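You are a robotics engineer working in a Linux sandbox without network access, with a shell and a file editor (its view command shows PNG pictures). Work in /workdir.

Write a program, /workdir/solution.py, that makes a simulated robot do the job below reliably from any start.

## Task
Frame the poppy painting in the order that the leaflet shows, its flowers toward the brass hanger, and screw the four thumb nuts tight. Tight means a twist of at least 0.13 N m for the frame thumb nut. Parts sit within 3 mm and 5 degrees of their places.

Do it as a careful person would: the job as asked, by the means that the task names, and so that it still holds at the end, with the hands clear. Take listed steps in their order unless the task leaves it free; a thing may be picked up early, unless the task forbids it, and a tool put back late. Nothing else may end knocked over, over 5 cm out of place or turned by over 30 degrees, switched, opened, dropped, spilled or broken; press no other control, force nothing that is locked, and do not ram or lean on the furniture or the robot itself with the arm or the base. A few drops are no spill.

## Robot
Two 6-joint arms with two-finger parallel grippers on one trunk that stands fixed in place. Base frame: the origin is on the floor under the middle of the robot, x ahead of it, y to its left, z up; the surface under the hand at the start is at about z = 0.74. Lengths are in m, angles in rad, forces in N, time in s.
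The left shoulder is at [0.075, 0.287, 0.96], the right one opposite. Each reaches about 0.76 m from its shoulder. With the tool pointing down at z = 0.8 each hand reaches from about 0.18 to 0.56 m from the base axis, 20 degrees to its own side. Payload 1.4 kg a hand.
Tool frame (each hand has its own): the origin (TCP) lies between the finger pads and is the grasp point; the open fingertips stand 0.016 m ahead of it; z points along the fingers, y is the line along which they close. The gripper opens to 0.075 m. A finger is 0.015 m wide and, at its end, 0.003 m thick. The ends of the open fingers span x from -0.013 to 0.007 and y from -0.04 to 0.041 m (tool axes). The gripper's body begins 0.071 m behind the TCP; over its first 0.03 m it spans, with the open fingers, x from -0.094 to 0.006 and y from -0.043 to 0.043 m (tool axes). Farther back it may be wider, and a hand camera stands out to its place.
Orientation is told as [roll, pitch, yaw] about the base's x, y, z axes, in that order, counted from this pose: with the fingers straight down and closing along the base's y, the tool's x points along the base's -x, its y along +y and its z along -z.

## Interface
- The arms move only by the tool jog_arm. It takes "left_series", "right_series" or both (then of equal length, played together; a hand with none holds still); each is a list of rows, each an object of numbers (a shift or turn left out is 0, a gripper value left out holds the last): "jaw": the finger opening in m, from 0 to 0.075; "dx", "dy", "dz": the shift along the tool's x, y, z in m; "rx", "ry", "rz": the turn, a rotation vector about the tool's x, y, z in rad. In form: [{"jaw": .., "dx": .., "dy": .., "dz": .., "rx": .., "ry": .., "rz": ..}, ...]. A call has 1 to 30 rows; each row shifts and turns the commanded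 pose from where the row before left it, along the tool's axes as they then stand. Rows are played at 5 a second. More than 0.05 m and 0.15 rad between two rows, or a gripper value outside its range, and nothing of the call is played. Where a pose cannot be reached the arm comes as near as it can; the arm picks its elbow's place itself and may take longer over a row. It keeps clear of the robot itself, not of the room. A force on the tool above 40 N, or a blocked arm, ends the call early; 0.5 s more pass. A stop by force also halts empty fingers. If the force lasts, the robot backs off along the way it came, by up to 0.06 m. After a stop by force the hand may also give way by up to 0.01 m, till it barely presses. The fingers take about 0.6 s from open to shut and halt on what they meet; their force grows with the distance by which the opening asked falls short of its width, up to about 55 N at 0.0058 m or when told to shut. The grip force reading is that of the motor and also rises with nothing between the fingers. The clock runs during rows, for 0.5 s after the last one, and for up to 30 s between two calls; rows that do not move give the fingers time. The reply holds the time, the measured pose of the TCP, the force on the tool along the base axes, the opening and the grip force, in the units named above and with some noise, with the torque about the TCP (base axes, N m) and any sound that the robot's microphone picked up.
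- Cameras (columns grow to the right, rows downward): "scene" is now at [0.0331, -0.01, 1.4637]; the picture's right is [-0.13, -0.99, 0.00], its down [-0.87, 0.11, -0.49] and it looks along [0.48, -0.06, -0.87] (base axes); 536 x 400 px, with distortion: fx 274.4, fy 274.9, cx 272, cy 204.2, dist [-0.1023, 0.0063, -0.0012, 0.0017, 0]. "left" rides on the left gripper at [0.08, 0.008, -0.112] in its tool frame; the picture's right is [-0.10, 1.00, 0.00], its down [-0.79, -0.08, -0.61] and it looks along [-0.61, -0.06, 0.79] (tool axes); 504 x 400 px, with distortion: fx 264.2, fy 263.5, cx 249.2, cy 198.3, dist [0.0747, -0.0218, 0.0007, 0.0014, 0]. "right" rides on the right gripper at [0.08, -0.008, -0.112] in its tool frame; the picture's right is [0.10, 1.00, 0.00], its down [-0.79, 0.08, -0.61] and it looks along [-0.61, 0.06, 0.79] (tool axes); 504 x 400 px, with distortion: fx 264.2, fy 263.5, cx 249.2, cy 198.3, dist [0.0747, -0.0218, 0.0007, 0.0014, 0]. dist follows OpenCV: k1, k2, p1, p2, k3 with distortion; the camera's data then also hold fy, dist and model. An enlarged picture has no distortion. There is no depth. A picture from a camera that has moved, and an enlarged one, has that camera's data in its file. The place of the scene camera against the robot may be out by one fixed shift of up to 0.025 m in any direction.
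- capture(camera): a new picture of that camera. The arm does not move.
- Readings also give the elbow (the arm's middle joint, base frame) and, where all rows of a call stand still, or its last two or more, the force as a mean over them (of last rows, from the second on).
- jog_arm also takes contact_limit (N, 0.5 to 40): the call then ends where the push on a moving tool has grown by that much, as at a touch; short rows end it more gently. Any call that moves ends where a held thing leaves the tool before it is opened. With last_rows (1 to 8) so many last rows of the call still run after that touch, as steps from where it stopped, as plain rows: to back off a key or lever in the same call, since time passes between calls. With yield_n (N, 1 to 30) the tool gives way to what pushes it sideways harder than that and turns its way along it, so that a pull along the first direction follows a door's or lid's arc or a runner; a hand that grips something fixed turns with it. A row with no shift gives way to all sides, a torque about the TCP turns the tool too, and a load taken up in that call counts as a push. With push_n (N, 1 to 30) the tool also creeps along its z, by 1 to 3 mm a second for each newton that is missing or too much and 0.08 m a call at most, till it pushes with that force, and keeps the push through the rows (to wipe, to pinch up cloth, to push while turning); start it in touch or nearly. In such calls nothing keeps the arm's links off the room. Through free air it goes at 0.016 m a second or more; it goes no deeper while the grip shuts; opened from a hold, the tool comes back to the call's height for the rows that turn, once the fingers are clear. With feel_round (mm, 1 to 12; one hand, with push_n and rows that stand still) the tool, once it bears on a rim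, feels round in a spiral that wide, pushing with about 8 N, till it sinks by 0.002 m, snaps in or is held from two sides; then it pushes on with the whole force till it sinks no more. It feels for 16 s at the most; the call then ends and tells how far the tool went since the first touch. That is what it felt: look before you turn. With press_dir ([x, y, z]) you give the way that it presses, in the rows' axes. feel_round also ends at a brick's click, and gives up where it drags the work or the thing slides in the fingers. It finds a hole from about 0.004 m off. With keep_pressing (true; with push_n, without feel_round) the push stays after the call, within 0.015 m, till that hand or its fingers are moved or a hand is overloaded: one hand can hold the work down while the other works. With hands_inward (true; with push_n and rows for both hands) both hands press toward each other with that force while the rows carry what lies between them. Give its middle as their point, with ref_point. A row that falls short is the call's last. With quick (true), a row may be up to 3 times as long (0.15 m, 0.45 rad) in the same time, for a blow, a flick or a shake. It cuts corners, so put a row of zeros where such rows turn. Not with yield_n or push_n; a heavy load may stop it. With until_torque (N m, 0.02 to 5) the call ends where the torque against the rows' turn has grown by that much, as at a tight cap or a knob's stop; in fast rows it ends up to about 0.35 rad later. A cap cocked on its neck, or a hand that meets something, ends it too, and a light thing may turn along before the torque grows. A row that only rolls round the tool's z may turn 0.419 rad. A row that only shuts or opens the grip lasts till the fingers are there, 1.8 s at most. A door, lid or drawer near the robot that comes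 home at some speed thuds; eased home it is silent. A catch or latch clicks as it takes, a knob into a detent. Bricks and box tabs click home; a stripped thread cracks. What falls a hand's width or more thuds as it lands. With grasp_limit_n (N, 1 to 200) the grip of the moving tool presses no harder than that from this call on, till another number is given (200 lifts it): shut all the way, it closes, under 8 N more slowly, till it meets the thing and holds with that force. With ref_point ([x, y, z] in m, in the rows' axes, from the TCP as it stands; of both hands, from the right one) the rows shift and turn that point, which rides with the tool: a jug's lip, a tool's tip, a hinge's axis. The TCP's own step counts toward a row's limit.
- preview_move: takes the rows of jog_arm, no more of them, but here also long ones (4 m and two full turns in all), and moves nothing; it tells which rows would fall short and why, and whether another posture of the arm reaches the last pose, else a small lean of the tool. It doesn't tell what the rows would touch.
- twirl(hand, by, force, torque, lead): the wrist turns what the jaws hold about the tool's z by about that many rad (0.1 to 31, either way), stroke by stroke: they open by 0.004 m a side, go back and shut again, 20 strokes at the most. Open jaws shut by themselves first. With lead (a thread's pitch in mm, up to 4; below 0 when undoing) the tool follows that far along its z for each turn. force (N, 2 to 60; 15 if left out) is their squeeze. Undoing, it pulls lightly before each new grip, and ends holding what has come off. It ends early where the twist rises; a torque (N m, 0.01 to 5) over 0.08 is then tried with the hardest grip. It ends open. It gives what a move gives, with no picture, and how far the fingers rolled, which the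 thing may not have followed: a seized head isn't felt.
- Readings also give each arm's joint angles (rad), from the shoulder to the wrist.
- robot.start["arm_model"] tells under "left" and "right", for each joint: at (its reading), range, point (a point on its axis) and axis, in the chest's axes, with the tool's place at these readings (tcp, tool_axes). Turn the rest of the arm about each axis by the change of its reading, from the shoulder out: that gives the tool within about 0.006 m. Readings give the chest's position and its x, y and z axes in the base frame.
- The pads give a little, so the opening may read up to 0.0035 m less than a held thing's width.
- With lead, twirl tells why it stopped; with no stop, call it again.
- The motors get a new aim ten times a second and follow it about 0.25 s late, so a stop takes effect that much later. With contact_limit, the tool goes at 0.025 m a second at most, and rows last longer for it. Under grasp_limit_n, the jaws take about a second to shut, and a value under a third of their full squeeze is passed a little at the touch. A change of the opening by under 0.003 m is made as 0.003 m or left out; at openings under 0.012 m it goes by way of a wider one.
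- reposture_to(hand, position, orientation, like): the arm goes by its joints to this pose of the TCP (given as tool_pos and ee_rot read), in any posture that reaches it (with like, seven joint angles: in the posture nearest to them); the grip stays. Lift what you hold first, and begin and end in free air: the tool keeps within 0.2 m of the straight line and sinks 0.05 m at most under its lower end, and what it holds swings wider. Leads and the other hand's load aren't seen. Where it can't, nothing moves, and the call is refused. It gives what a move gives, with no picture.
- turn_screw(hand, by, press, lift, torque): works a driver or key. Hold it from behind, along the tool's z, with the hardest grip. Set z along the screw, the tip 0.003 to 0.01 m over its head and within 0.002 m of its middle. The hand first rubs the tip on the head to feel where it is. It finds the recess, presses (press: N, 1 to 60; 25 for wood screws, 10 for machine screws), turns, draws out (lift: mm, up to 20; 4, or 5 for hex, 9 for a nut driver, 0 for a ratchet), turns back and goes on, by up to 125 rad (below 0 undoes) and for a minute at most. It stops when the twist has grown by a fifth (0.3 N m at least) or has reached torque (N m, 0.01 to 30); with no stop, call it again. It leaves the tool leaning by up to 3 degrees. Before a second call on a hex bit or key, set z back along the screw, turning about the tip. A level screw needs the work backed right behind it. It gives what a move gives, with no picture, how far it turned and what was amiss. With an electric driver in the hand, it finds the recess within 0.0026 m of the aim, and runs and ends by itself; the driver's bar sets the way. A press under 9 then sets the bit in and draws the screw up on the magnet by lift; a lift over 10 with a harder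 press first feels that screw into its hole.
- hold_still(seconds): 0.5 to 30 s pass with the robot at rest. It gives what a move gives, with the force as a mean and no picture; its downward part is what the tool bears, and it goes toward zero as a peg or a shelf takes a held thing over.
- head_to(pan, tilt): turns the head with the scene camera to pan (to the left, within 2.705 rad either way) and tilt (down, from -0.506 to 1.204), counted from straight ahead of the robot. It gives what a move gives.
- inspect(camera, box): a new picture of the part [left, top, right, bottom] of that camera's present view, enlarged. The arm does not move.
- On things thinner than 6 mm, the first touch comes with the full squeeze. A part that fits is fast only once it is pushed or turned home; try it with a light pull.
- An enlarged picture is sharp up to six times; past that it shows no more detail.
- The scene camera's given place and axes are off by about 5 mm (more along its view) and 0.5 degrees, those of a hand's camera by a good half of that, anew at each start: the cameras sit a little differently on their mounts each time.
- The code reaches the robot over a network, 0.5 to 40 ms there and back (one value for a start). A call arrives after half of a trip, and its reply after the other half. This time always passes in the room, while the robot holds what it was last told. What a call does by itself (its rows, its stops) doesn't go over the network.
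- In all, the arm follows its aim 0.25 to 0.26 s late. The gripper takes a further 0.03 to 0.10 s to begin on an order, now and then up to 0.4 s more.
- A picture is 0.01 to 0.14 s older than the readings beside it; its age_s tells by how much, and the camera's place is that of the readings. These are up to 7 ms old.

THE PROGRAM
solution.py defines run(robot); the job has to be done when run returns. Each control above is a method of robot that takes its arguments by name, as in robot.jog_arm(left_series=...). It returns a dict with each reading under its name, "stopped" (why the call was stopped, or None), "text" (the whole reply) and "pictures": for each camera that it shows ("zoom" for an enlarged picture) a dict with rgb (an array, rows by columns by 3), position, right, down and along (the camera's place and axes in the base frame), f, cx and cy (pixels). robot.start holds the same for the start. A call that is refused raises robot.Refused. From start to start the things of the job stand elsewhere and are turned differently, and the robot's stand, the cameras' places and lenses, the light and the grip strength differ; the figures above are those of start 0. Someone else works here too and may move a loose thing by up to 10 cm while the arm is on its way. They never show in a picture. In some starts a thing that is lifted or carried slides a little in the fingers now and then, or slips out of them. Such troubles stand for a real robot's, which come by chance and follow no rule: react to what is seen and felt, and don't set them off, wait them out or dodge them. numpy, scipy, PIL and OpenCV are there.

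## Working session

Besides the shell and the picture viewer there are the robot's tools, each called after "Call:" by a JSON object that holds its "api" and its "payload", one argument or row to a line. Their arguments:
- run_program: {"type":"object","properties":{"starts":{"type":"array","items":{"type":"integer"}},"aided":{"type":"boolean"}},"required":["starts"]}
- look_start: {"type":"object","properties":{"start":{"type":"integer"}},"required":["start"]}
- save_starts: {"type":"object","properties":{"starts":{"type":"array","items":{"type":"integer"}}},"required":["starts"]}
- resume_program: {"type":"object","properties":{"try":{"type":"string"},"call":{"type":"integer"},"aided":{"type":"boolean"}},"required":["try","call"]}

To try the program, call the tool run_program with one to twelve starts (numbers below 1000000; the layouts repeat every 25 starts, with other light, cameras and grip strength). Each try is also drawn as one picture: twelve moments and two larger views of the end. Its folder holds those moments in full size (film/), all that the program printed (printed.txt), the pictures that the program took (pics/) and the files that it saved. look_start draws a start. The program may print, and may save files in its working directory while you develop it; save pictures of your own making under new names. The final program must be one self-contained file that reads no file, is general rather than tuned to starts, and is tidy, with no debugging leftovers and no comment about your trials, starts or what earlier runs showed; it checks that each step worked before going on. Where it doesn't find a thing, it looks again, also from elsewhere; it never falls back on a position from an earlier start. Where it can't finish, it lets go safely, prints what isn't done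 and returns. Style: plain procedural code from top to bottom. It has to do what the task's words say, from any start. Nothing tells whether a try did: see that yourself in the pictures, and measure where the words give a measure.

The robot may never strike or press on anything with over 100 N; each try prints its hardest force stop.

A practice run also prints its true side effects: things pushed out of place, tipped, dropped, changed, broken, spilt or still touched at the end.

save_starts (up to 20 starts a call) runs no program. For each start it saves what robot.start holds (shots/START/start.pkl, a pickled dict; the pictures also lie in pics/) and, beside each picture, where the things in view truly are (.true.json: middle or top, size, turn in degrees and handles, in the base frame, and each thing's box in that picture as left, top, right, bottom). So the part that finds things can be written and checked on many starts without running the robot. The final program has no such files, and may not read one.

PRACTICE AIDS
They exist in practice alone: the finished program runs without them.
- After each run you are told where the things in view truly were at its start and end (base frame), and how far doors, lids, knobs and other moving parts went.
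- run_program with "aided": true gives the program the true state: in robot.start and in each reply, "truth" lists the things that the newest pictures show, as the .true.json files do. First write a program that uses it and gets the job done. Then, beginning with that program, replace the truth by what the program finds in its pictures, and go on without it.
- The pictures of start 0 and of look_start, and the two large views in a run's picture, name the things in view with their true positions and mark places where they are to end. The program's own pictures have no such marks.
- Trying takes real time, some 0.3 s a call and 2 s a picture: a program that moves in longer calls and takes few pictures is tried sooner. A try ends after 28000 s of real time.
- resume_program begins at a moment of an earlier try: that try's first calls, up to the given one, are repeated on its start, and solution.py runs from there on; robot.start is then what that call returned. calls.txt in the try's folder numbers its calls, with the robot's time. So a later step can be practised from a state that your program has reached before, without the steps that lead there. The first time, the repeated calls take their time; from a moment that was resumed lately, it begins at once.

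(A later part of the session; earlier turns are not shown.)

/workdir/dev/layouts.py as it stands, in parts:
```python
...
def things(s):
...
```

```bash
cd /workdir/dev; cat ctl.py trail.py aided.py layouts.py mk.sh
```

```text
# ---------------------------------------------------------------- where the hands truly are
# The readings come from the motors. Each arm's joint offsets, sag and the shift of its base are learnt
# from what its camera sees of the parts.

W = SimpleNamespace(robot=None, arms={}, parts={}, scene=None)
PLAY = np.radians(0.2)
LAG = np.radians([0.33, 0.75, 0.55, 0.35, 0.42, 0.35])
RUN_UP = np.array([0.022, 0.014, 0.018, 0.018, 0.018, 0.018])
MODEL_MEAN = np.r_[np.zeros(6), 0.002, 0.002, 0.003, 0.003, np.zeros(5), PLAY]
MODEL_SPREAD = np.r_[0.01, 0.02, 0.02, 0.05, 0.04, 0.05, 0.001, 0.002, 0.01, 0.01, 0.015, 0.015, 0.008, 0.005, 0.005, 0.001]
FINGERTIP = np.array([0.004, 0.0022, 0.0168])
OPEN = 0.075


def new_arm(reply, hand):
    q = np.delete(reply[hand + '_joint angles'], 2)
    camera = inv(read_pose(reply, hand)) @ view_of(reply['pictures'][hand])['T']
    return SimpleNamespace(q=q, aim=q.copy(), goal=q.copy(), way=np.zeros(6), bias=np.zeros(6), slack=0.0, jaw=OPEN,
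                           force=np.zeros(3), model=MODEL_MEAN.copy(), notes=[], fix=np.eye(4), camera=camera, load=None)


def note_readings(reply):
    for hand, arm in W.arms.items():
        q = np.delete(reply[hand + '_joint angles'], 2)
        J = jacobian(hand, q) * np.array([1, 1, 1, 0.3, 0.3, 0.3])[:, None]
        miss = gap(forward(hand, q), read_pose(reply, hand)) * [1, 1, 1, 0.3, 0.3, 0.3]
        q = q + np.linalg.solve(J.T @ J + 0.003 * np.eye(6), J.T @ miss)
        arm.slack = np.clip(arm.slack - (q[0] - arm.q[0]) / PLAY, -1, 1)
        arm.q, arm.jaw = q, reply[hand + '_gripper_width']
        arm.force = np.array(reply[hand + '_contact_force'])
    return reply


def joint_errors(hand, q, slack, model):
    T, points, axes = chain(hand, q)
    weights = [((points[1] + points[2]) / 2, 12, 1), ((points[2] + points[3]) / 2, 10, 2), (points[4], 7, 3),
               (apply(T, [-0.03, 0, -0.1]), 7, 4)]
    torque = np.zeros(6)
    for place, weight, last in weights:
        arms = place - points[:last + 1]
        torque[:last + 1] += weight * (arms[:, 0] * axes[:last + 1, 1] - arms[:, 1] * axes[:last + 1, 0])
    return model[:6] + np.r_[model[15] * slack, model[6:10] * torque[1:5], 0]


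def base_error(hand, model):
    return about(shoulder(hand), turn([model[13], model[14], 0]), model[10:13])


def modelled(hand, q, slack, model):
    return base_error(hand, model) @ forward(hand, q + joint_errors(hand, q, slack, model))


def tool(hand):
    """The best knowledge of the tool's true pose."""
    arm = W.arms[hand]
    return arm.fix @ modelled(hand, arm.q, arm.slack, arm.model)


def joints_for(hand, T, slack=0.0):
    """The readings at which the tool truly has this pose, and their margin to the limits."""
    arm = W.arms[hand]
    true, margin = inverse(hand, inv(arm.fix @ base_error(hand, arm.model)) @ T)
    q = true - joint_errors(hand, true - arm.model[:6], slack, arm.model)
    return q, min(margin, (q - LIMITS[:, 0]).min(), (LIMITS[:, 1] - q).min(), 0.5 * (q[2] - FORE_BEND - 0.05))


def learn(hand, seen, covariance):
    """Take in a sighting of the tool's true pose, with its covariance about the TCP."""
    arm = W.arms[hand]
    floor = np.diag(np.array([0.0007] * 3 + [0.002] * 3) ** 2)
    note = (arm.q.copy(), arm.slack, seen, np.linalg.cholesky(np.linalg.inv(covariance + floor)).T)
    if len(arm.notes) < 24:
        arm.notes.append(note)

        def misses(x):
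            model = MODEL_MEAN + x * MODEL_SPREAD
            return np.concatenate([x] + [w @ gap(modelled(hand, q, slack, model), T) for q, slack, T, w in arm.notes])

        fit = least_squares(misses, (arm.model - MODEL_MEAN) / MODEL_SPREAD, loss='soft_l1', f_scale=2.5, max_nfev=4)
        arm.model = MODEL_MEAN + fit.x * MODEL_SPREAD


# ---------------------------------------------------------------- looking with the hands

def finger_mask(view, T, jaw):
    """The part of a hand camera's picture that the gripper covers."""
    mask = np.zeros(view['rgb'].shape[:2], np.uint8)
    solids = [[[x, y, z] for x in (0.008, -0.09) for y in (-0.062, 0.062) for z in (-0.066, -0.1)]]
    for s in (1, -1):
        slices = [(0.0185, -0.005, 0.004), (-0.01, -0.018, 0.0115), (-0.05, -0.05, 0.03), (-0.071, -0.085, 0.03)]
        rings = [[[x, s * (jaw / 2 + y), z] for x in (back, 0.006) for y in (-0.001, thick)] for z, back, thick in slices]
        solids += [a + b for a, b in zip(rings, rings[1:])]
    for solid in solids:
        corners = np.clip(project(view, apply(T, solid)), -4000, 4000)
        cv2.fillConvexPoly(mask, cv2.convexHull(corners.astype(np.int32)), 1)
    return cv2.dilate(mask, np.ones((3, 3))).astype(np.float32)


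def hand_view(hand, picture):
    arm, T = W.arms[hand], tool(hand)
    view = dict(view_of(picture), T=T @ arm.camera)
    view['blind'] = finger_mask(view, T, arm.jaw)
    return view


def capture(hand):
    return hand_view(hand, W.robot.capture(camera=hand)['pictures'][hand])


def enlarge(camera, view, points, margin=0.1):
    """An enlarged picture of the part of a camera's whole view that holds the points."""
    uv, size = project(view, points), np.array(view['rgb'].shape[1::-1])
    low, high = np.clip(uv.min(0), 0, size), np.clip(uv.max(0), 0, size)
    half = size * np.clip(((high - low) / size).max() * (0.5 + margin), 1 / 12, 0.5)
    middle = np.clip((low + high) / 2, half, size - half)
    box = [int(a) for a in np.r_[middle - half, middle + half]]
    picture = W.robot.inspect(camera=camera, box=box)['pictures']['zoom']
    return dict(view_of(picture), T=view['T']) if camera == 'scene' else hand_view(camera, picture)


def find_fingertips(hand, views):
    """Correct the camera's place on the hand by where the open fingertips stand in its pictures."""
    arm = W.arms[hand]
    view = dict(views[0], T=arm.camera, rgb=np.max([v['rgb'] for v in views], 0))
    across, along = np.meshgrid(np.arange(0.024, 0.056, 0.0002), np.arange(0.034, -0.014, -0.0002))
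    A, b = np.eye(3) * 0.005, np.zeros(3)
    for s in (1, -1):
        plane = np.stack([np.full_like(across, FINGERTIP[0]), s * across, along], -1)
        light = sample(view['rgb'], project(view, plane)).mean(2) ** GAMMA
        dark = light < (np.percentile(light, 3) + np.percentile(light, 50)) / 2
        _, labels = cv2.connectedComponents(dark.astype(np.uint8))
        finger = labels == np.bincount(labels[-1][labels[-1] > 0], minlength=1).argmax()
        top = np.nonzero(finger.any(1))[0].min()
        seen = np.array([FINGERTIP[0], s * across[top:top + 12][finger[top:top + 12]].mean(), along[top, 0]])
        miss = FINGERTIP * [1, s, 1] + [0, s * arm.jaw / 2, 0] - seen
        if norm(miss) > 0.016:
            return False
        ray = (seen - arm.camera[:3, 3]) / norm(seen - arm.camera[:3, 3])
        A, b = A + np.eye(3) - np.outer(ray, ray), b + miss - ray * (ray @ miss)
    shift = np.linalg.solve(A, b)
    arm.camera = shifted(arm.camera, shift)
    return shift


def scenery(but=()):
    return [thing for name, thing in W.parts.items() if name not in but]


def carry_loads():
    for hand, arm in W.arms.items():
        if arm.load:
            W.parts[arm.load[0]]['T'] = tool(hand) @ arm.load[1]


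def locate(hand, views, names=None, wide=0.0, study=False):
    """Find the hand's true pose from the named parts in its pictures. Returns whether they were seen."""
    arm = W.arms[hand]
    carry_loads()
    held = [a.load[0] for a in W.arms.values() if a.load]
    names = [n for n in names or W.parts if n not in held and W.parts[n]['kind'] != 'rest']
    movers, others = [W.parts[n] for n in names], scenery(names)
    T = tool(hand)
    views = [dict(view, T=T @ arm.camera) for view in views]
    eye = views[0]['T']

    def shift_hand(motion):
        for view in views:
            view['T'] = inv(motion) @ view['T']
        if arm.load:
            W.parts[arm.load[0]]['T'] = inv(motion) @ W.parts[arm.load[0]]['T']
        return inv(motion) @ T

    if wide:
        turns = lattice((0, 1), (0, 1), (0, 1), (wide, 0.013), (wide, 0.013), (wide * 0.8, 0.03))
        turns[:, 3:] = turns[:, 3:] @ eye[:3, :3].T
        T = shift_hand(best_motion(views[0], movers, others, eye[:3, 3], turns, 3)[0])
        motion = align(views[:1], movers, others, T[:3, 3], [0.02] * 3 + [0.05] * 3, (14, 10, 6))[0]
        T = shift_hand(motion)
    spread = [0.003] * 3 + ([0.02] * 3 if wide else [0.006] * 3)
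    if len(views) > 1:
        T = shift_hand(align(views[:1], movers, others, T[:3, 3], spread, (7, 4))[0])
    motion, share, count, covariance = align(views, movers, others, T[:3, 3], spread, (7, 4, 3, 2))
    T = shift_hand(motion)
    seen = share > 0.5 and count > 30
    trail('locate', hand, share=share, count=count, off=gap(tool(hand), T) * 1000, views=views, things=(movers, others))
    if seen:
        if study:
            learn(hand, T, covariance)
        arm.fix = T @ inv(modelled(hand, arm.q, arm.slack, arm.model))
    carry_loads()
    return seen


# ---------------------------------------------------------------- moving

def row_between(A, B):
    D = inv(A) @ B
    return dict(zip(('dx', 'dy', 'dz', 'rx', 'ry', 'rz'), np.r_[D[:3, 3], turn_of(D[:3, :3])].tolist()))


def play(hand, aims, jaw=None, **options):
    """Send the arm through joint aims, one row each. Returns why it was stopped, or None."""
    arm = W.arms[hand]
    for first in range(0, len(aims), 30):
        chunk = [arm.aim] + list(aims[first:first + 30])
        poses = [forward(hand, q) for q in chunk]
        rows = [row_between(a, b) for a, b in zip(poses, poses[1:])]
        if jaw is not None:
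            for row, width in zip(rows, np.broadcast_to(jaw, len(aims))[first:]):
                row['jaw'] = float(width)
        reply = note_readings(W.robot.jog_arm(**{hand + '_series': rows}, **options))
        arm.aim = chunk[-1]
        if reply['stopped']:
            trail('stopped', hand, why=reply['stopped'])
            forget_aim(hand)
            break
    carry_loads()
    return reply['stopped']


def forget_aim(hand):
    arm = W.arms[hand]
    arm.aim, arm.goal, arm.way, arm.bias = arm.q.copy(), arm.q.copy(), np.zeros(6), np.zeros(6)


def follow(hand, path, jaw=None, **options):
    """Lead the joints along a path of readings, each aimed ahead by what its friction holds it back."""
    arm = W.arms[hand]
    aims, mark = [], arm.goal.copy()
    longest = np.array([0.045, 0.135]) * (2.9 if options.get('quick') else 1)
    for q in path:
        moving = (q - mark) * arm.way > 0
        moving |= np.abs(q - mark) > 0.003
        arm.way, mark = np.where(moving, np.sign(q - mark), arm.way), np.where(moving, q, mark)
        aim, last = mark + arm.bias + LAG * arm.way, aims[-1] if aims else arm.aim
        step = gap(forward(hand, last), forward(hand, aim))
        count = int((norm(step.reshape(2, 3), axis=1) / longest).max()) + 1
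        aims += [last + (aim - last) * (k + 1) / count for k in range(count)]
    arm.goal = mark
    if np.ndim(jaw):
        jaw = np.interp(np.linspace(0, 1, len(aims)), np.linspace(0, 1, len(jaw)), jaw)
    return play(hand, aims, jaw, **options)


def take_up_miss(hand, share=1.0):
    """In free air, what the joints fell short by is added to their later aims."""
    arm = W.arms[hand]
    arm.bias = np.clip(arm.bias + share * (arm.goal - arm.q), -0.04, 0.04)
    arm.goal = arm.aim - arm.bias - LAG * arm.way


def intended(hand):
    arm = W.arms[hand]
    return arm.fix @ modelled(hand, arm.goal, arm.slack, arm.model)


def through(hand, poses, jaw=None, **options):
    """Move the tool through true poses, one row each."""
    arm = W.arms[hand]
    path, slack, last = [], arm.slack, arm.goal
    for T in poses:
        q = joints_for(hand, T, slack)[0]
        if abs(q[0] - last[0]) > 0.003:
            slack, last = -np.sign(q[0] - last[0]), q
            q = joints_for(hand, T, slack)[0]
        path.append(q)
    return follow(hand, path, jaw, **options)


def steps(A, B, step):
    d = gap(A, B)
    count = int(max(norm(d[:3]) / step, norm(d[3:]) / (4 * step))) + 1
    return [blend(A, B, (k + 1) / count) for k in range(count)]


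def line(hand, T, step=0.02, jaw=None, **options):
    """Move the tool straight to a true pose."""
    return through(hand, steps(intended(hand), T, step), jaw, **options)


def run_in(hand, T, back, jaw=None):
    """Draw back and come to a pose so that every joint arrives sliding, which makes the arrival repeatable."""
    arm = W.arms[hand]
    stroke = joints_for(hand, T)[0] - joints_for(hand, shifted(T, back))[0]
    way = np.where(np.abs(stroke) > 0.002, np.sign(stroke), 1.0)
    q = joints_for(hand, T, -way[0])[0]
    run_up = np.maximum(RUN_UP - np.abs(stroke), 0) * way
    start = q - 1.2 * stroke - run_up
    path = [start, start] + [q - stroke - s * run_up for s in (0.6, 0.3, 0.0)]
    return follow(hand, path + [q - s * stroke for s in (0.7, 0.4, 0.15, 0.0)], jaw)


def miss_of(hand, T, point):
    now = tool(hand)
    return np.r_[apply(T, point) - apply(now, point), gap(now, T)[3:]]


def settle(hand, T, back=0.012 * UP, near=0.0008, point=(0, 0, 0), angle=0.01, tries=4):
    """Run in to a pose again and again, until a point of the tool has truly come within near of its goal."""
    for attempt in range(tries):
        if run_in(hand, T, back):
            return False
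        miss = miss_of(hand, T, point)
        take_up_miss(hand, 0.8)
        trail('settle', hand, attempt, miss * 1000)
        if norm(miss[:3] * [1, 1, 0.6]) < near and norm(miss[3:]) < angle:
            return True
    return False


def set_jaw(hand, width, rows=2, **options):
    return play(hand, [W.arms[hand].aim] * rows, width, **options)


def swing(hand, q, jaw=None, pace=0.035):
    """Go to these readings by the joints."""
    arm = W.arms[hand]
    poses = [forward(hand, arm.goal + (q - arm.goal) * s) for s in np.linspace(0, 1, 9)]
    length = sum(max(norm(gap(a, b)[:3]), 0.33 * norm(gap(a, b)[3:])) for a, b in zip(poses, poses[1:]))
    count = int(length / pace) + 2
    ease = np.arange(1, count + 1) / count
    stop = follow(hand, [arm.goal + (q - arm.goal) * s for s in 0.6 * ease + 0.4 * ease ** 2 * (3 - 2 * ease)], jaw)
    take_up_miss(hand, 0.6)
    return stop

import pickle, time
_T=dict(n=0,t0=time.time(),log=open('trail.txt','w'))
np.set_printoptions(precision=2,suppress=True,linewidth=220)
def _draw(view,things,others):
    im=np.clip(view['rgb'],0,255).astype(np.uint8)[:,:,::-1].copy()
    if view['blind'] is not None:
        cs,_=cv2.findContours((view['blind']>0).astype(np.uint8),cv2.RETR_LIST,cv2.CHAIN_APPROX_NONE); cv2.drawContours(im,cs,-1,(255,128,0),1)
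    if things:
        X,n,step=outline(view,things,others)
        if len(X):
            f,st,us=find_edges(view,X,n,step,3)
            for uv,a,b,c in zip(project(view,X),f,st,us):
                if c: cv2.circle(im,tuple(np.round(uv*16).astype(int).tolist()),14,(0,255,0) if b>0.2 and abs(a)<0.9*max(1,view['f'][0]/900) else (0,0,255),-1,cv2.LINE_AA,4)
    return im
def trail(tag,*a,views=None,things=None,**k):
    s=f"[{_T.get('calls',0)} {_T.get('clock',0):.0f}s {time.time()-_T['t0']:.0f}r] {tag} "+' '.join(str(x) for x in a)+' '+' '.join(f'{n}={round(float(v),4) if isinstance(v,(float,np.floating)) else v}' for n,v in k.items())
    if views is not None:
        _T['n']+=1; s+=f" pic={_T['n']}"
        ims=[_draw(v,*(things or ([],[]))) for v in views]; H=max(i.shape[0] for i in ims)
        cv2.imwrite(f"v{_T['n']:03d}.jpg",np.hstack([cv2.copyMakeBorder(i,0,H-i.shape[0],0,0,0) for i in ims]))
    _T['log'].write(s+'\n'); _T['log'].flush()
class Spy:
    def __init__(s,r): s._r=r; s.start=r.start; s.Refused=r.Refused
    def __getattr__(s,n):
        f=getattr(s._r,n)
        def call(**k):
            r=f(**k); _T['calls']=_T.get('calls',0)+1; _T['clock']=r.get('clock',_T.get('clock',0)); _T['last']=r
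            if r.get('truth') is not None: _T['truth']=r['truth']
            if 'sound' in r['text'] or 'heard' in r['text']: trail('SOUND',[l for l in r['text'].split('\n') if 'sound' in l or 'heard' in l])
            return r
        return call
def truth(*names):
    for t in _T.get('truth',[]):
        if any(n in t['name'] for n in names): trail('TRUE',t['name'],t['centre'],t['yaw'],'tilt',t['tilt'],t['foot_top_z'])
def snap(tag,X,half=0.08,hand=None):
    cam=hand or 'scene'
    v=capture(hand) if hand else W.scene
    z=enlarge(cam,v,np.array(X)+np.array([[half,half,0],[-half,-half,0],[half,-half,0],[-half,half,0]]))
    trail('snap',tag,views=[v,z] if hand else [z])

def mark(tag):
    d={k:v for k,v in vars(W).items() if k!='robot'}
    pickle.dump((d,_T.get('calls',0)),open(f"mark_{tag}.pkl",'wb')); trail('MARK',tag,'call',_T.get('calls',0))
def unmark(robot,run,tag):
    import glob
    d,_T['calls']=pickle.load(open(glob.glob(f'/workdir/runs/{run}*/mark_{tag}.pkl')[0],'rb')); vars(W).update(d); W.robot=Spy(robot); return W.robot

KIND={'frame back':'back','poppy painting':'painting','red window mount':'red','cream window mount':'cream','gilt slip':'gilt','acrylic pane':'pane','walnut frame':'frame','frame thumb nut':'nut'}
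PARK={'left':pose([0.17,0.36,1.03],rz(0.3)@DOWN),'right':pose([0.16,-0.45,1.02],rz(-0.8)@DOWN)}
def park(h): swing(h,inverse(h,PARK[h])[0],OPEN)
def aided_start(robot,hands=('right',)):
    W.robot=robot=Spy(robot)
    W.arms={h:new_arm(robot.start,h) for h in SIDE}
    for h in SIDE: park(h)
    r=robot.capture(camera='scene'); W.scene=view_of(r['pictures']['scene']); k=0
    for t in r['truth']:
        if t['name'] in KIND:
            kind=name=KIND[t['name']]; T=flat(t['centre'][0],t['centre'][1],0.754 if kind in THICK else 0.74,np.radians(t['yaw']))
            if kind=='back': T=T@pose([0,-0.012,0])
            if kind=='nut': name=f'nut{k}'; k+=1
            W.parts[name]=part(kind,T)
            if kind in THICK: W.parts[name+' rest']=part('rest',shifted(T,[0,0,-0.014]))
    vs=[enlarge('scene',W.scene,np.array([[0.45,y+.22,.75],[0.45,y-.22,.75]]),0) for y in (0.3,-0.15)]
    mv=[t for t in scenery() if t['kind']!='rest']; ot=[t for t in scenery() if t['kind']=='rest']
    def mv_cam(M):
        W.scene['T']=inv(M)@W.scene['T']
        for v in vs: v['T']=W.scene['T']
    C=W.scene['T'][:3,3]
    mv_cam(best_motion(vs[1],mv,ot,C,lattice((.03,.003),(.03,.003),(.03,.01),(0,1),(0,1),(0,1)),4)[0])
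    for it in range(2):
        mv_cam(align(vs,mv,ot,C,[.03]*3+[.01]*3,(14,8,5,3) if it==0 else (3,2))[0])
        for n,t in W.parts.items():
            if t['kind']!='rest': t['T']=align(vs,[t],scenery([n]),t['T'][:3,3],[.003,.003,1e-6,1e-6,1e-6,.02],(5,3,2))[0]@t['T']
    for h in hands:
        s=SIDE[h]; views=[]; qs=[]
        for x,y,hd,lean,roll in [(0.40,0.2,0,0.2,0),(0.42,0.08,-0.9,0.55,0.0),(0.34,0.12,0.2,0.1,-0.9),(0.48,0.2,0.1,0.6,0.6)]:
            T=pose([x,y*s,0.90],tool_axes(hd*s,lean,roll*s)); swing(h,inverse(h,T)[0],OPEN); set_jaw(h,OPEN,1)
            views.append(capture(h)); a=W.arms[h]; qs.append((a.q.copy(),a.slack))
        trail('tips',h,find_fingertips(h,views)*1000)
        now=(a.q,a.slack)
        for i,(v,(a.q,a.slack)) in enumerate(zip(views,qs)):
            a.fix=np.eye(4); locate(h,[hand_view(h,dict(rgb=v['rgb'],position=[0,0,0],right=[1,0,0],down=[0,1,0],along=[0,0,1],f=v['f'][0],fy=v['f'][1],cx=v['c'][0],cy=v['c'][1],dist=v['dist']))],wide=0.16 if i==0 else 0.09,study=True)
        trail('model',np.degrees(a.model[:6]),a.model[6:]*1000)
        if h!=hands[-1]: park(h)
def goto(h,T,jaw=None):
    q,m=joints_for(h,T); trail('goto',h,T[:3,3]*1000,margin=m); W.arms[h].fix=np.eye(4); swing(h,joints_for(h,T)[0],jaw)
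def refind(name,views,spread=(.004,.004,1e-5,1e-5,1e-5,.02),reaches=(8,5,3,2)):
    t=W.parts[name]; M,share,count,cov=align(views,[t],scenery([name]),t['T'][:3,3],spread,reaches)
    d=gap(t['T'],M@t['T']); t['T']=M@t['T']; trail('refind',name,d*1000,share=share,count=count,views=views,things=([t],scenery([name])))
def say(tag,r): trail(tag,'\n    '+r['text'].replace('\n','\n    '))
def true_of(name,near=None):
    r=W.robot.capture(camera='scene'); out=[t for t in r['truth'] if name in t['name']]
    if near is not None: out=sorted(out,key=lambda t:norm(np.array(t['centre'][:2])-near[:2]))[:1]
    for t in out: trail('TRUE',t['name'],t['centre'],'yaw',t.get('yaw'),'tilt',t.get('tilt'),t.get('foot_top_z'))
    return out
def raw_start(robot):
    W.robot=Spy(robot); return W.robot
def brief(tag,r,h='right'):
    keep=[l for l in r['text'].split('\n') if not any(k in l for k in ('left_' if h=='right' else 'right_','chest','head pan','elbow','joint angles','joints allow','mean force'))]
    trail(tag,' | '.join(keep).replace(h+'_',''))
def zoom(h,box,tag=''):
    p=W.robot.inspect(camera=h,box=box)['pictures']['zoom']; trail('zoom'+tag,views=[view_of(p)])
import json,glob,numpy as np
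def things(s):
    out=[]
    for d in (s,s+25):
      for f in glob.glob(f'/workdir/shots/{d}/pics/*.true.json'):
        t=json.load(open(f)); t=t.get('things',t) if isinstance(t,dict) else t
        for x in t:
            if 'centre' in x and not any(y['name']==x['name'] and np.hypot(*(np.array(y['centre'])-x['centre'])[:2])<0.01 for y in out): out.append(x)
    return out
#!/bin/bash
cd /workdir/dev; for f in "$@"; do cat $f.py; done > ../solution.py; python3 -m py_compile ../solution.py
```

```bash
cd /workdir/dev; cat exp8.py exp9.py exp13.py dbg.py show.py; ls ../runs; python3 -c "
from layouts import *
for t in things(0): print(t)
"
```

```text
def held_nut(h):
    a=W.arms[h]; n=a.load[0]; v=capture(h); carry_loads(); T=W.parts[n]['T']
    z=enlarge(h,v,apply(T,[[.016,.016,0],[-.016,-.016,0],[.016,-.016,0.013],[-.016,.016,0.013]]),0)
    c,sc=find_disc(z,T@pose([0,0,NUT_H]),HOLE_R,0.005); d=c-apply(T,[0,0,NUT_H])
    a.load=(n,inv(tool(h))@shifted(T,d)); carry_loads(); trail('held',d*1000,a.load[1][:3,3]*1000,score=sc,views=[v,z],things=([W.parts[n]],[]))
    return v,z
def run(robot):
    aided_start(robot); h='right'; a=W.arms[h]; robot=W.robot
    nuts=[n for n in W.parts if n.startswith('nut')]
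    n=min(nuts,key=lambda n:norm(W.parts[n]['T'][:2,3]-shoulder(h)[:2])); p=W.parts[n]['T'][:3,3].copy(); trail('nut',n,p*1000)
    R=tool_axes(0,0)
    goto(h,pose(p+[0,0,0.075],R),0.05); v=capture(h); locate(h,[v]); 
    line(h,pose(p+[0,0,0.04],R),0.01); 
    v=capture(h); z=enlarge(h,v,p+np.array([[.03,.03,0],[-.03,-.03,0]])); refind(n,[v,z]); p=W.parts[n]['T'][:3,3].copy()
    G=pose(p+[0,0,0.0205],R); line(h,G,0.006); settle(h,G,0.001,tries=3)
    set_jaw(h,0.0,4,grasp_limit_n=25)
    a.load=(n,inv(tool(h))@W.parts[n]['T']); trail('load',a.load[1][:3,3]*1000); held_nut(h)
    line(h,shifted(G,[0,0,0.08]),0.02); held_nut(h)
    B=W.parts['back']['T']; studs=[apply(B,[i*STUD_X,j*STUD_Y,STUD_H]) for i,j in CORNERS]
    s=min(studs,key=lambda s:norm(s[:2]-shoulder(h)[:2])); R=tool_axes(0.5,0)
    def over(dz,d=(0,0)): return pose(s+[d[0],d[1],dz]-R@a.load[1][:3,3],R)
    goto(h,over(0.04)); locate(h,[capture(h)]); line(h,over(0.018),0.01); mark('hover')
    log=[]
    def look(tag):
        v=capture(h); z=enlarge(h,v,s+np.array([[.03,.03,0],[-.03,-.03,0],[0,0,-0.03]]),0); locate(h,[v,z]); 
        off=W.parts[n]['T'][:3,3]-s; t=true_of('nut',s); b=true_of('back') if tag!='hover' else None
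        trail('OFF',tag,off*1000,force=a.force); log.append((tag,v,z,tool(h),a.camera,a.load,a.q,t,b)); return off
    look('hover')
    for d in [(0,0),(1,0),(-1,0),(0,1),(0,-1),(0,0)]:
        d=np.array(d)/1000
        line(h,over(0.004,d),0.004); settle(h,over(0.003,d),0.0005,point=a.load[1][:3,3],tries=3); look('hover')
        line(h,over(-0.005,d),0.002); look('down'); mark(f'down{len(log)}')
    pickle.dump((log,W.parts),open('log.pkl','wb'))
def run(robot):
    robot=unmark(robot,'012','down3'); h='right'; a=W.arms[h]; n=a.load[0]
    B=W.parts['back']['T']; studs=[apply(B,[i*STUD_X,j*STUD_Y,0]) for i,j in CORNERS]
    k0=int(np.argmin([norm(s[:2]-shoulder(h)[:2]) for s in studs])); i,j=CORNERS[k0]
    line(h,shifted(tool(h),[0,0,-0.004]),0.002)
    a.load=None; depth=0.040
    set_jaw(h,0.036,3,grasp_limit_n=12); line(h,shifted(tool(h),[0,0,0.004]),0.002)
    lean=0.26
    def grip_pose(psi):
        c=apply(W.parts['back']['T'],[i*STUD_X,j*STUD_Y,depth+0.008]); R=tool_axes(psi,lean)
        return pose(c-R@[0.0,0,0.0125],R)
    sw=np.arctan2(*(studs[k0]-shoulder(h))[1::-1]); hi,lo=sw+1.75,sw-1.75; now=0.5
    for k in range(10):
        through(h,[grip_pose(p) for p in np.linspace(now,hi,int(abs(now-hi)/0.125)+2)[1:]],0.036)
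        W.parts[n]['T']=W.parts['back']['T']@pose([i*STUD_X,j*STUD_Y,depth])
        v=capture(h); locate(h,[v],['back',n]); trail('err',gap(tool(h),grip_pose(hi))*1000); settle(h,grip_pose(hi),0.0015,angle=0.03,tries=2)
        set_jaw(h,0.0,3); w=a.jaw
        for seg in np.array_split(np.linspace(hi,lo,29)[1:],2):
            through(h,[grip_pose(p) for p in seg]); r=_T['last']; trail('stroke',k,np.array(r['right_moment']),a.force,w,a.jaw,r['right_grip_force'],gap(tool(h),grip_pose(seg[-1]))*1000)
        now=lo; set_jaw(h,0.036,3)
        t=true_of('nut',studs[k0]); true_of('back')
        if t: depth=t[0]['foot_top_z'][0]-0.74
        mark(f's{k}')
def pinch_axes(theta,s,psi=0):
    # in the sheet's frame: approach along +x, fingers dip by theta; s picks which finger is on top
    z=np.array([np.cos(theta),0,-np.sin(theta)]); y=s*np.array([np.sin(theta),0,np.cos(theta)])
    return rz(psi)@np.column_stack([np.cross(y,z),y,z])
def scene_snap(tag,X,half=0.12,things=None):
    z=enlarge('scene',W.scene,np.array(X)+np.array([[half,half,0],[-half,-half,0],[half,-half,0],[-half,half,0]]),0)
    trail('snap',tag,views=[z],things=things); return z
def run(robot):
    aided_start(robot); h='right'; a=W.arms[h]; robot=W.robot; mark('cal')
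    P=W.parts['painting']['T']
    # approach heading +y : from the sheet's +x end (yaw -90 => sheet x = -y base)
    S=P@pose([0,0,0],rz(np.pi)); L=SHEET_X; th=np.radians(30); jaw=0.022; over=0.013
    best=None
    for s in (1,-1):
        R=S[:3,:3]@pinch_axes(th,s); up=R[:,1]*s
        edge=apply(S,[-L,0,0]); G=pose(edge+up*(jaw/2-0.001)+R[:,2]*(over-0.0168),R); m=joints_for(h,G)[1]; trail('cand',s,m)
        if best is None or m>best[0]: best=(m,s,G,R,up)
    m,s,G,R,up=best; fwd=S[:3,0]
    goto(h,shifted(G,-0.04*fwd+0.05*UP),jaw); v=capture(h); locate(h,[v]); 
    line(h,shifted(G,-0.022*fwd+0.004*UP),0.01); take_up_miss(h,0.7); v=capture(h); locate(h,[v],['painting'])
    line(h,shifted(G,-0.018*fwd),0.004); take_up_miss(h,0.7); line(h,G,0.005); trail('in',miss_of(h,G,(0,0,0))*1000,a.force); snap('in',edge,0.03,h); true_of('painting'); mark('in')
    piv=apply(S,[0.043,0,0]); side=S[:3,1]
    poses=[]; jaws=[]
    for f in np.linspace(0,1,13)[1:]:
        t=min(f*th,np.radians(24)); e=apply(about(piv,turn(-side*-t)),edge)+UP*max(0,f*th-np.radians(24))*0.15
        j=jaw+(0.003-jaw)*f; poses.append(pose(e+up*(j/2)+R[:,2]*(over-0.0168),R)); jaws.append(j)
    through(h,poses[:6],jaws[:6]); true_of('painting'); scene_snap('half',P[:3,3])
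    through(h,poses[6:],jaws[6:]); true_of('painting'); set_jaw(h,0.0,3); true_of('painting'); true_of('rest',P[:3,3]); trail('jaw',a.jaw,_T['last']['right_grip_force'])
    line(h,shifted(poses[-1],0.03*UP),0.01)
    load=pose([0,0,0.0168-over],np.column_stack([[0,0,1],np.cross([0,s,0],[0,0,1]),[0,s,0]]))@pose([L,0,-0.0015])@pose(R=rz(np.pi))
    a.load=('painting',load); carry_loads(); true_of('painting'); trail('model',W.parts['painting']['T'][:3,3])
    scene_snap('held',P[:3,3],things=([W.parts['painting']],[])); snap('held',apply(tool(h),[0,0,0.05]),0.06,h); mark('held')
import json,sys,glob,pickle
import numpy as np, cv2
from util import loadpic,grid
np.set_printoptions(precision=4,suppress=True,linewidth=180)
def load(*names):
    g={}
    exec(''.join(open('/workdir/dev/'+n+'.py').read() for n in names),g)
    return g
def draw(g,view,things,others=[],s=1.0):
    im=cv2.resize(np.clip(view['rgb'],0,255).astype(np.uint8)[:,:,::-1].copy(),None,fx=s,fy=s,interpolation=cv2.INTER_CUBIC)
    X,n,step=g['outline'](view,things,others)
    if len(X):
        f,st,us=g['find_edges'](view,X,n,step,3)
        for uv,a,b,c in zip(g['project'](view,X),f,st,us):
            col=(255,0,255) if not c else (0,255,0) if b>0.2 and abs(a)<0.9 else (0,0,255)
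            cv2.circle(im,tuple(np.round(((uv+0.5)*s-0.5)*16).astype(int).tolist()),16,col,-1,cv2.LINE_AA,4)
    return im
import sys,cv2,numpy as np
# show.py run cols scale n n n ...
run=sys.argv[1]; cols=int(sys.argv[2]); s=float(sys.argv[3])
import glob
d=glob.glob(f'/workdir/runs/{run}*')[0]
ims=[]
for n in sys.argv[4:]:
    for k in (range(int(n.split('-')[0]),int(n.split('-')[-1])+1)):
        im=cv2.imread(f'{d}/v{k:03d}.jpg')
        if im is None: continue
        im=cv2.resize(im,None,fx=s,fy=s,interpolation=cv2.INTER_AREA); cv2.putText(im,str(k),(4,16),0,0.55,(255,255,255),2); ims.append(im)
W=max(i.shape[1] for i in ims); H=max(i.shape[0] for i in ims)
ims=[cv2.copyMakeBorder(i,0,H-i.shape[0],0,W-i.shape[1],0) for i in ims]
while len(ims)%cols: ims.append(ims[0]*0)
cv2.imwrite('/tmp/a.png',np.vstack([np.hstack(ims[i:i+cols]) for i in range(0,len(ims),cols)]))
002_start1
004_start4
005_start4
006_start1
007_start4
007_start5
008_start5
009_start1
010_start24
011_start24
012_start24
013_start24
014_start24
015_start24
016_start24
016_start7
017_start21
018_start24
{'name': 'frame back', 'centre': [0.507, -0.05, 0.763], 'size': [0.192, 0.176, 0.045], 'yaw': -95.0, 'tilt': 0, 'foot_top_z': [0.74, 0.785], 'box': [232, 157, 298, 206]}
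{'name': 'poppy painting', 'centre': [0.457, -0.283, 0.755], 'size': [0.15, 0.11, 0.003], 'yaw': -73.0, 'tilt': 0, 'foot_top_z': [0.754, 0.757], 'box': [312, 162, 373, 207]}
{'name': 'red window mount', 'centre': [0.321, 0.05, 0.755], 'size': [0.15, 0.11, 0.003], 'yaw': -91.0, 'tilt': 0, 'foot_top_z': [0.754, 0.757], 'box': [207, 218, 265, 261]}
{'name': 'cream window mount', 'centre': [0.285, -0.331, 0.755], 'size': [0.15, 0.11, 0.003], 'yaw': -80.0, 'tilt': 0, 'foot_top_z': [0.754, 0.757], 'box': [342, 210, 408, 261]}
{'name': 'gilt slip', 'centre': [0.282, -0.134, 0.755], 'size': [0.15, 0.11, 0.003], 'yaw': -94.0, 'tilt': 0, 'foot_top_z': [0.754, 0.757], 'box': [276, 224, 336, 266]}
{'name': 'acrylic pane', 'centre': [0.293, 0.231, 0.755], 'size': [0.15, 0.11, 0.002], 'yaw': -92.0, 'tilt': 0, 'foot_top_z': [0.754, 0.756], 'box': [137, 234, 197, 280]}
{'name': 'walnut frame', 'centre': [0.504, 0.232, 0.746], 'size': [0.192, 0.152, 0.012], 'yaw': 67.0, 'tilt': 0, 'foot_top_z': [0.74, 0.752], 'box': [133, 163, 204, 221]}
{'name': 'frame thumb nut', 'centre': [0.618, -0.473, 0.746], 'size': [0.022, 0.022, 0.013], 'yaw': -17.0, 'tilt': 0, 'foot_top_z': [0.74, 0.753], 'box': [380, 137, 387, 144]}
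{'name': 'frame thumb nut', 'centre': [0.641, -0.182, 0.746], 'size': [0.022, 0.022, 0.013], 'yaw': -132.0, 'tilt': 0, 'foot_top_z': [0.74, 0.753], 'box': [296, 139, 302, 146]}
{'name': 'frame thumb nut', 'centre': [0.597, -0.321, 0.746], 'size': [0.022, 0.022, 0.013], 'yaw': -159.0, 'tilt': 0, 'foot_top_z': [0.74, 0.753]}
{'name': 'sheet rest', 'centre': [0.282, -0.134, 0.747], 'size': [0.086, 0.106, 0.014], 'yaw': -94.0, 'tilt': 0, 'foot_top_z': [0.74, 0.754], 'box': [287, 228, 324, 266]}
{'name': 'sheet rest', 'centre': [0.285, -0.331, 0.747], 'size': [0.086, 0.106, 0.014], 'yaw': -80.0, 'tilt': 0, 'foot_top_z': [0.74, 0.754], 'box': [353, 219, 395, 258]}
{'name': 'sheet rest', 'centre': [0.457, -0.283, 0.747], 'size': [0.086, 0.106, 0.014], 'yaw': -73.0, 'tilt': 0, 'foot_top_z': [0.74, 0.754]}
{'name': 'sheet rest', 'centre': [0.321, 0.05, 0.747], 'size': [0.086, 0.106, 0.014], 'yaw': -91.0, 'tilt': 0, 'foot_top_z': [0.74, 0.754], 'box': [220, 225, 253, 261]}
{'name': 'sheet rest', 'centre': [0.293, 0.231, 0.747], 'size': [0.086, 0.106, 0.014], 'yaw': -92.0, 'tilt': 0, 'foot_top_z': [0.74, 0.754], 'box': [150, 237, 187, 279]}
{'name': 'red tube', 'centre': [0.313, -0.539, 0.748], 'size': [0.088, 0.028, 0.02], 'yaw': -5.0, 'tilt': 10, 'foot_top_z': [0.733, 0.763], 'box': [431, 203, 446, 233]}
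{'name': 'frame thumb nut', 'centre': [0.716, -0.357, 0.746], 'size': [0.022, 0.022, 0.013], 'yaw': 87.0, 'tilt': 0, 'foot_top_z': [0.74, 0.753], 'box': [318, 106, 324, 113]}
{'name': 'white box right front ear', 'centre': [0.278, -0.652, 0.741], 'handles': [[0.282, -0.629, 0.741]], 'moves': 'turns', 'axis': [1.0, 0.0, 0.0], 'pivot': [0.277, -0.681, 0.741], 'now': -0.0, 'shut_open': [90.0, 0.0], 'box': [443, 192, 466, 207]}
{'name': 'white box inner wall', 'centre': [0.383, -0.6, 0.741], 'handles': [[0.383, -0.584, 0.741]], 'moves': 'turns', 'axis': [1.0, 0.0, 0.0], 'pivot': [0.383, -0.624, 0.741], 'now': -0.0, 'shut_open': [90.0, 0.0], 'box': [408, 154, 443, 197]}
```

View /workdir/start0/pics/000_scene.png

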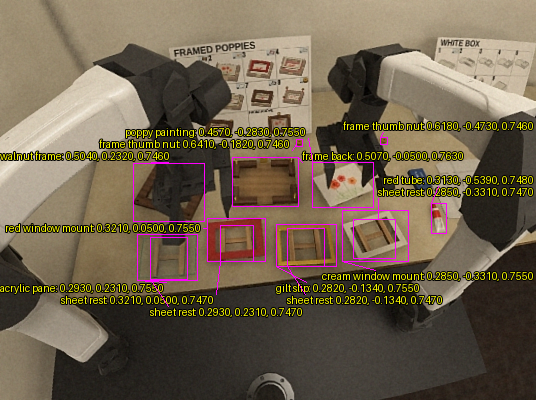

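```bash
cd /workdir/dev; cat > lay.py <<'E'
from layouts import *
import cv2
C={'frame back':(40,90,140),'poppy painting':(255,255,255),'red window mount':(40,40,220),'cream window mount':(170,220,230),'gilt slip':(0,190,230),'acrylic pane':(150,200,100),'walnut frame':(30,50,90),'frame thumb nut':(0,255,255),'sheet rest':(90,120,160)}
ims=[]
S=230
def uv(p): return (int((0.62-p[1])*S),int((0.92-p[0])*S))
for s in range(25):
    im=np.full((int(0.88*S),int(1.36*S),3),110,np.uint8)
    for sh in ((0.06,0.3),(0.06,-0.3)):
        cv2.circle(im,uv(sh),int(0.52*S),(150,150,150),1,cv2.LINE_AA); cv2.circle(im,uv(sh),3,(0,0,0),-1)
    for t in things(s):
        if 'size' not in t: continue
        a=np.radians(t['yaw']); R=np.array([[np.cos(a),-np.sin(a)],[np.sin(a),np.cos(a)]])
        P=np.array([[1,1],[-1,1],[-1,-1],[1,-1]])*np.array(t['size'][:2])/2@R.T+t['centre'][:2]
        cv2.polylines(im,[np.array([uv(p) for p in P])],True,C.get(t['name'],(255,0,255)),1 if t['name'] not in('frame back',) else 2,cv2.LINE_AA)
        if t['name'] in('frame back','poppy painting'): cv2.circle(im,uv(R@[0,t['size'][1]/2]+t['centre'][:2]),3,(0,255,0),-1)
    cv2.putText(im,str(s),(4,16),0,0.55,(255,255,255),2); im[0]=0; im[:,0]=0; ims.append(im)
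cv2.imwrite('/tmp/a.png',np.vstack([np.hstack(ims[i:i+5]) for i in range(0,25,5)]))
E
python3 lay.py
```

```text
(no output)
```

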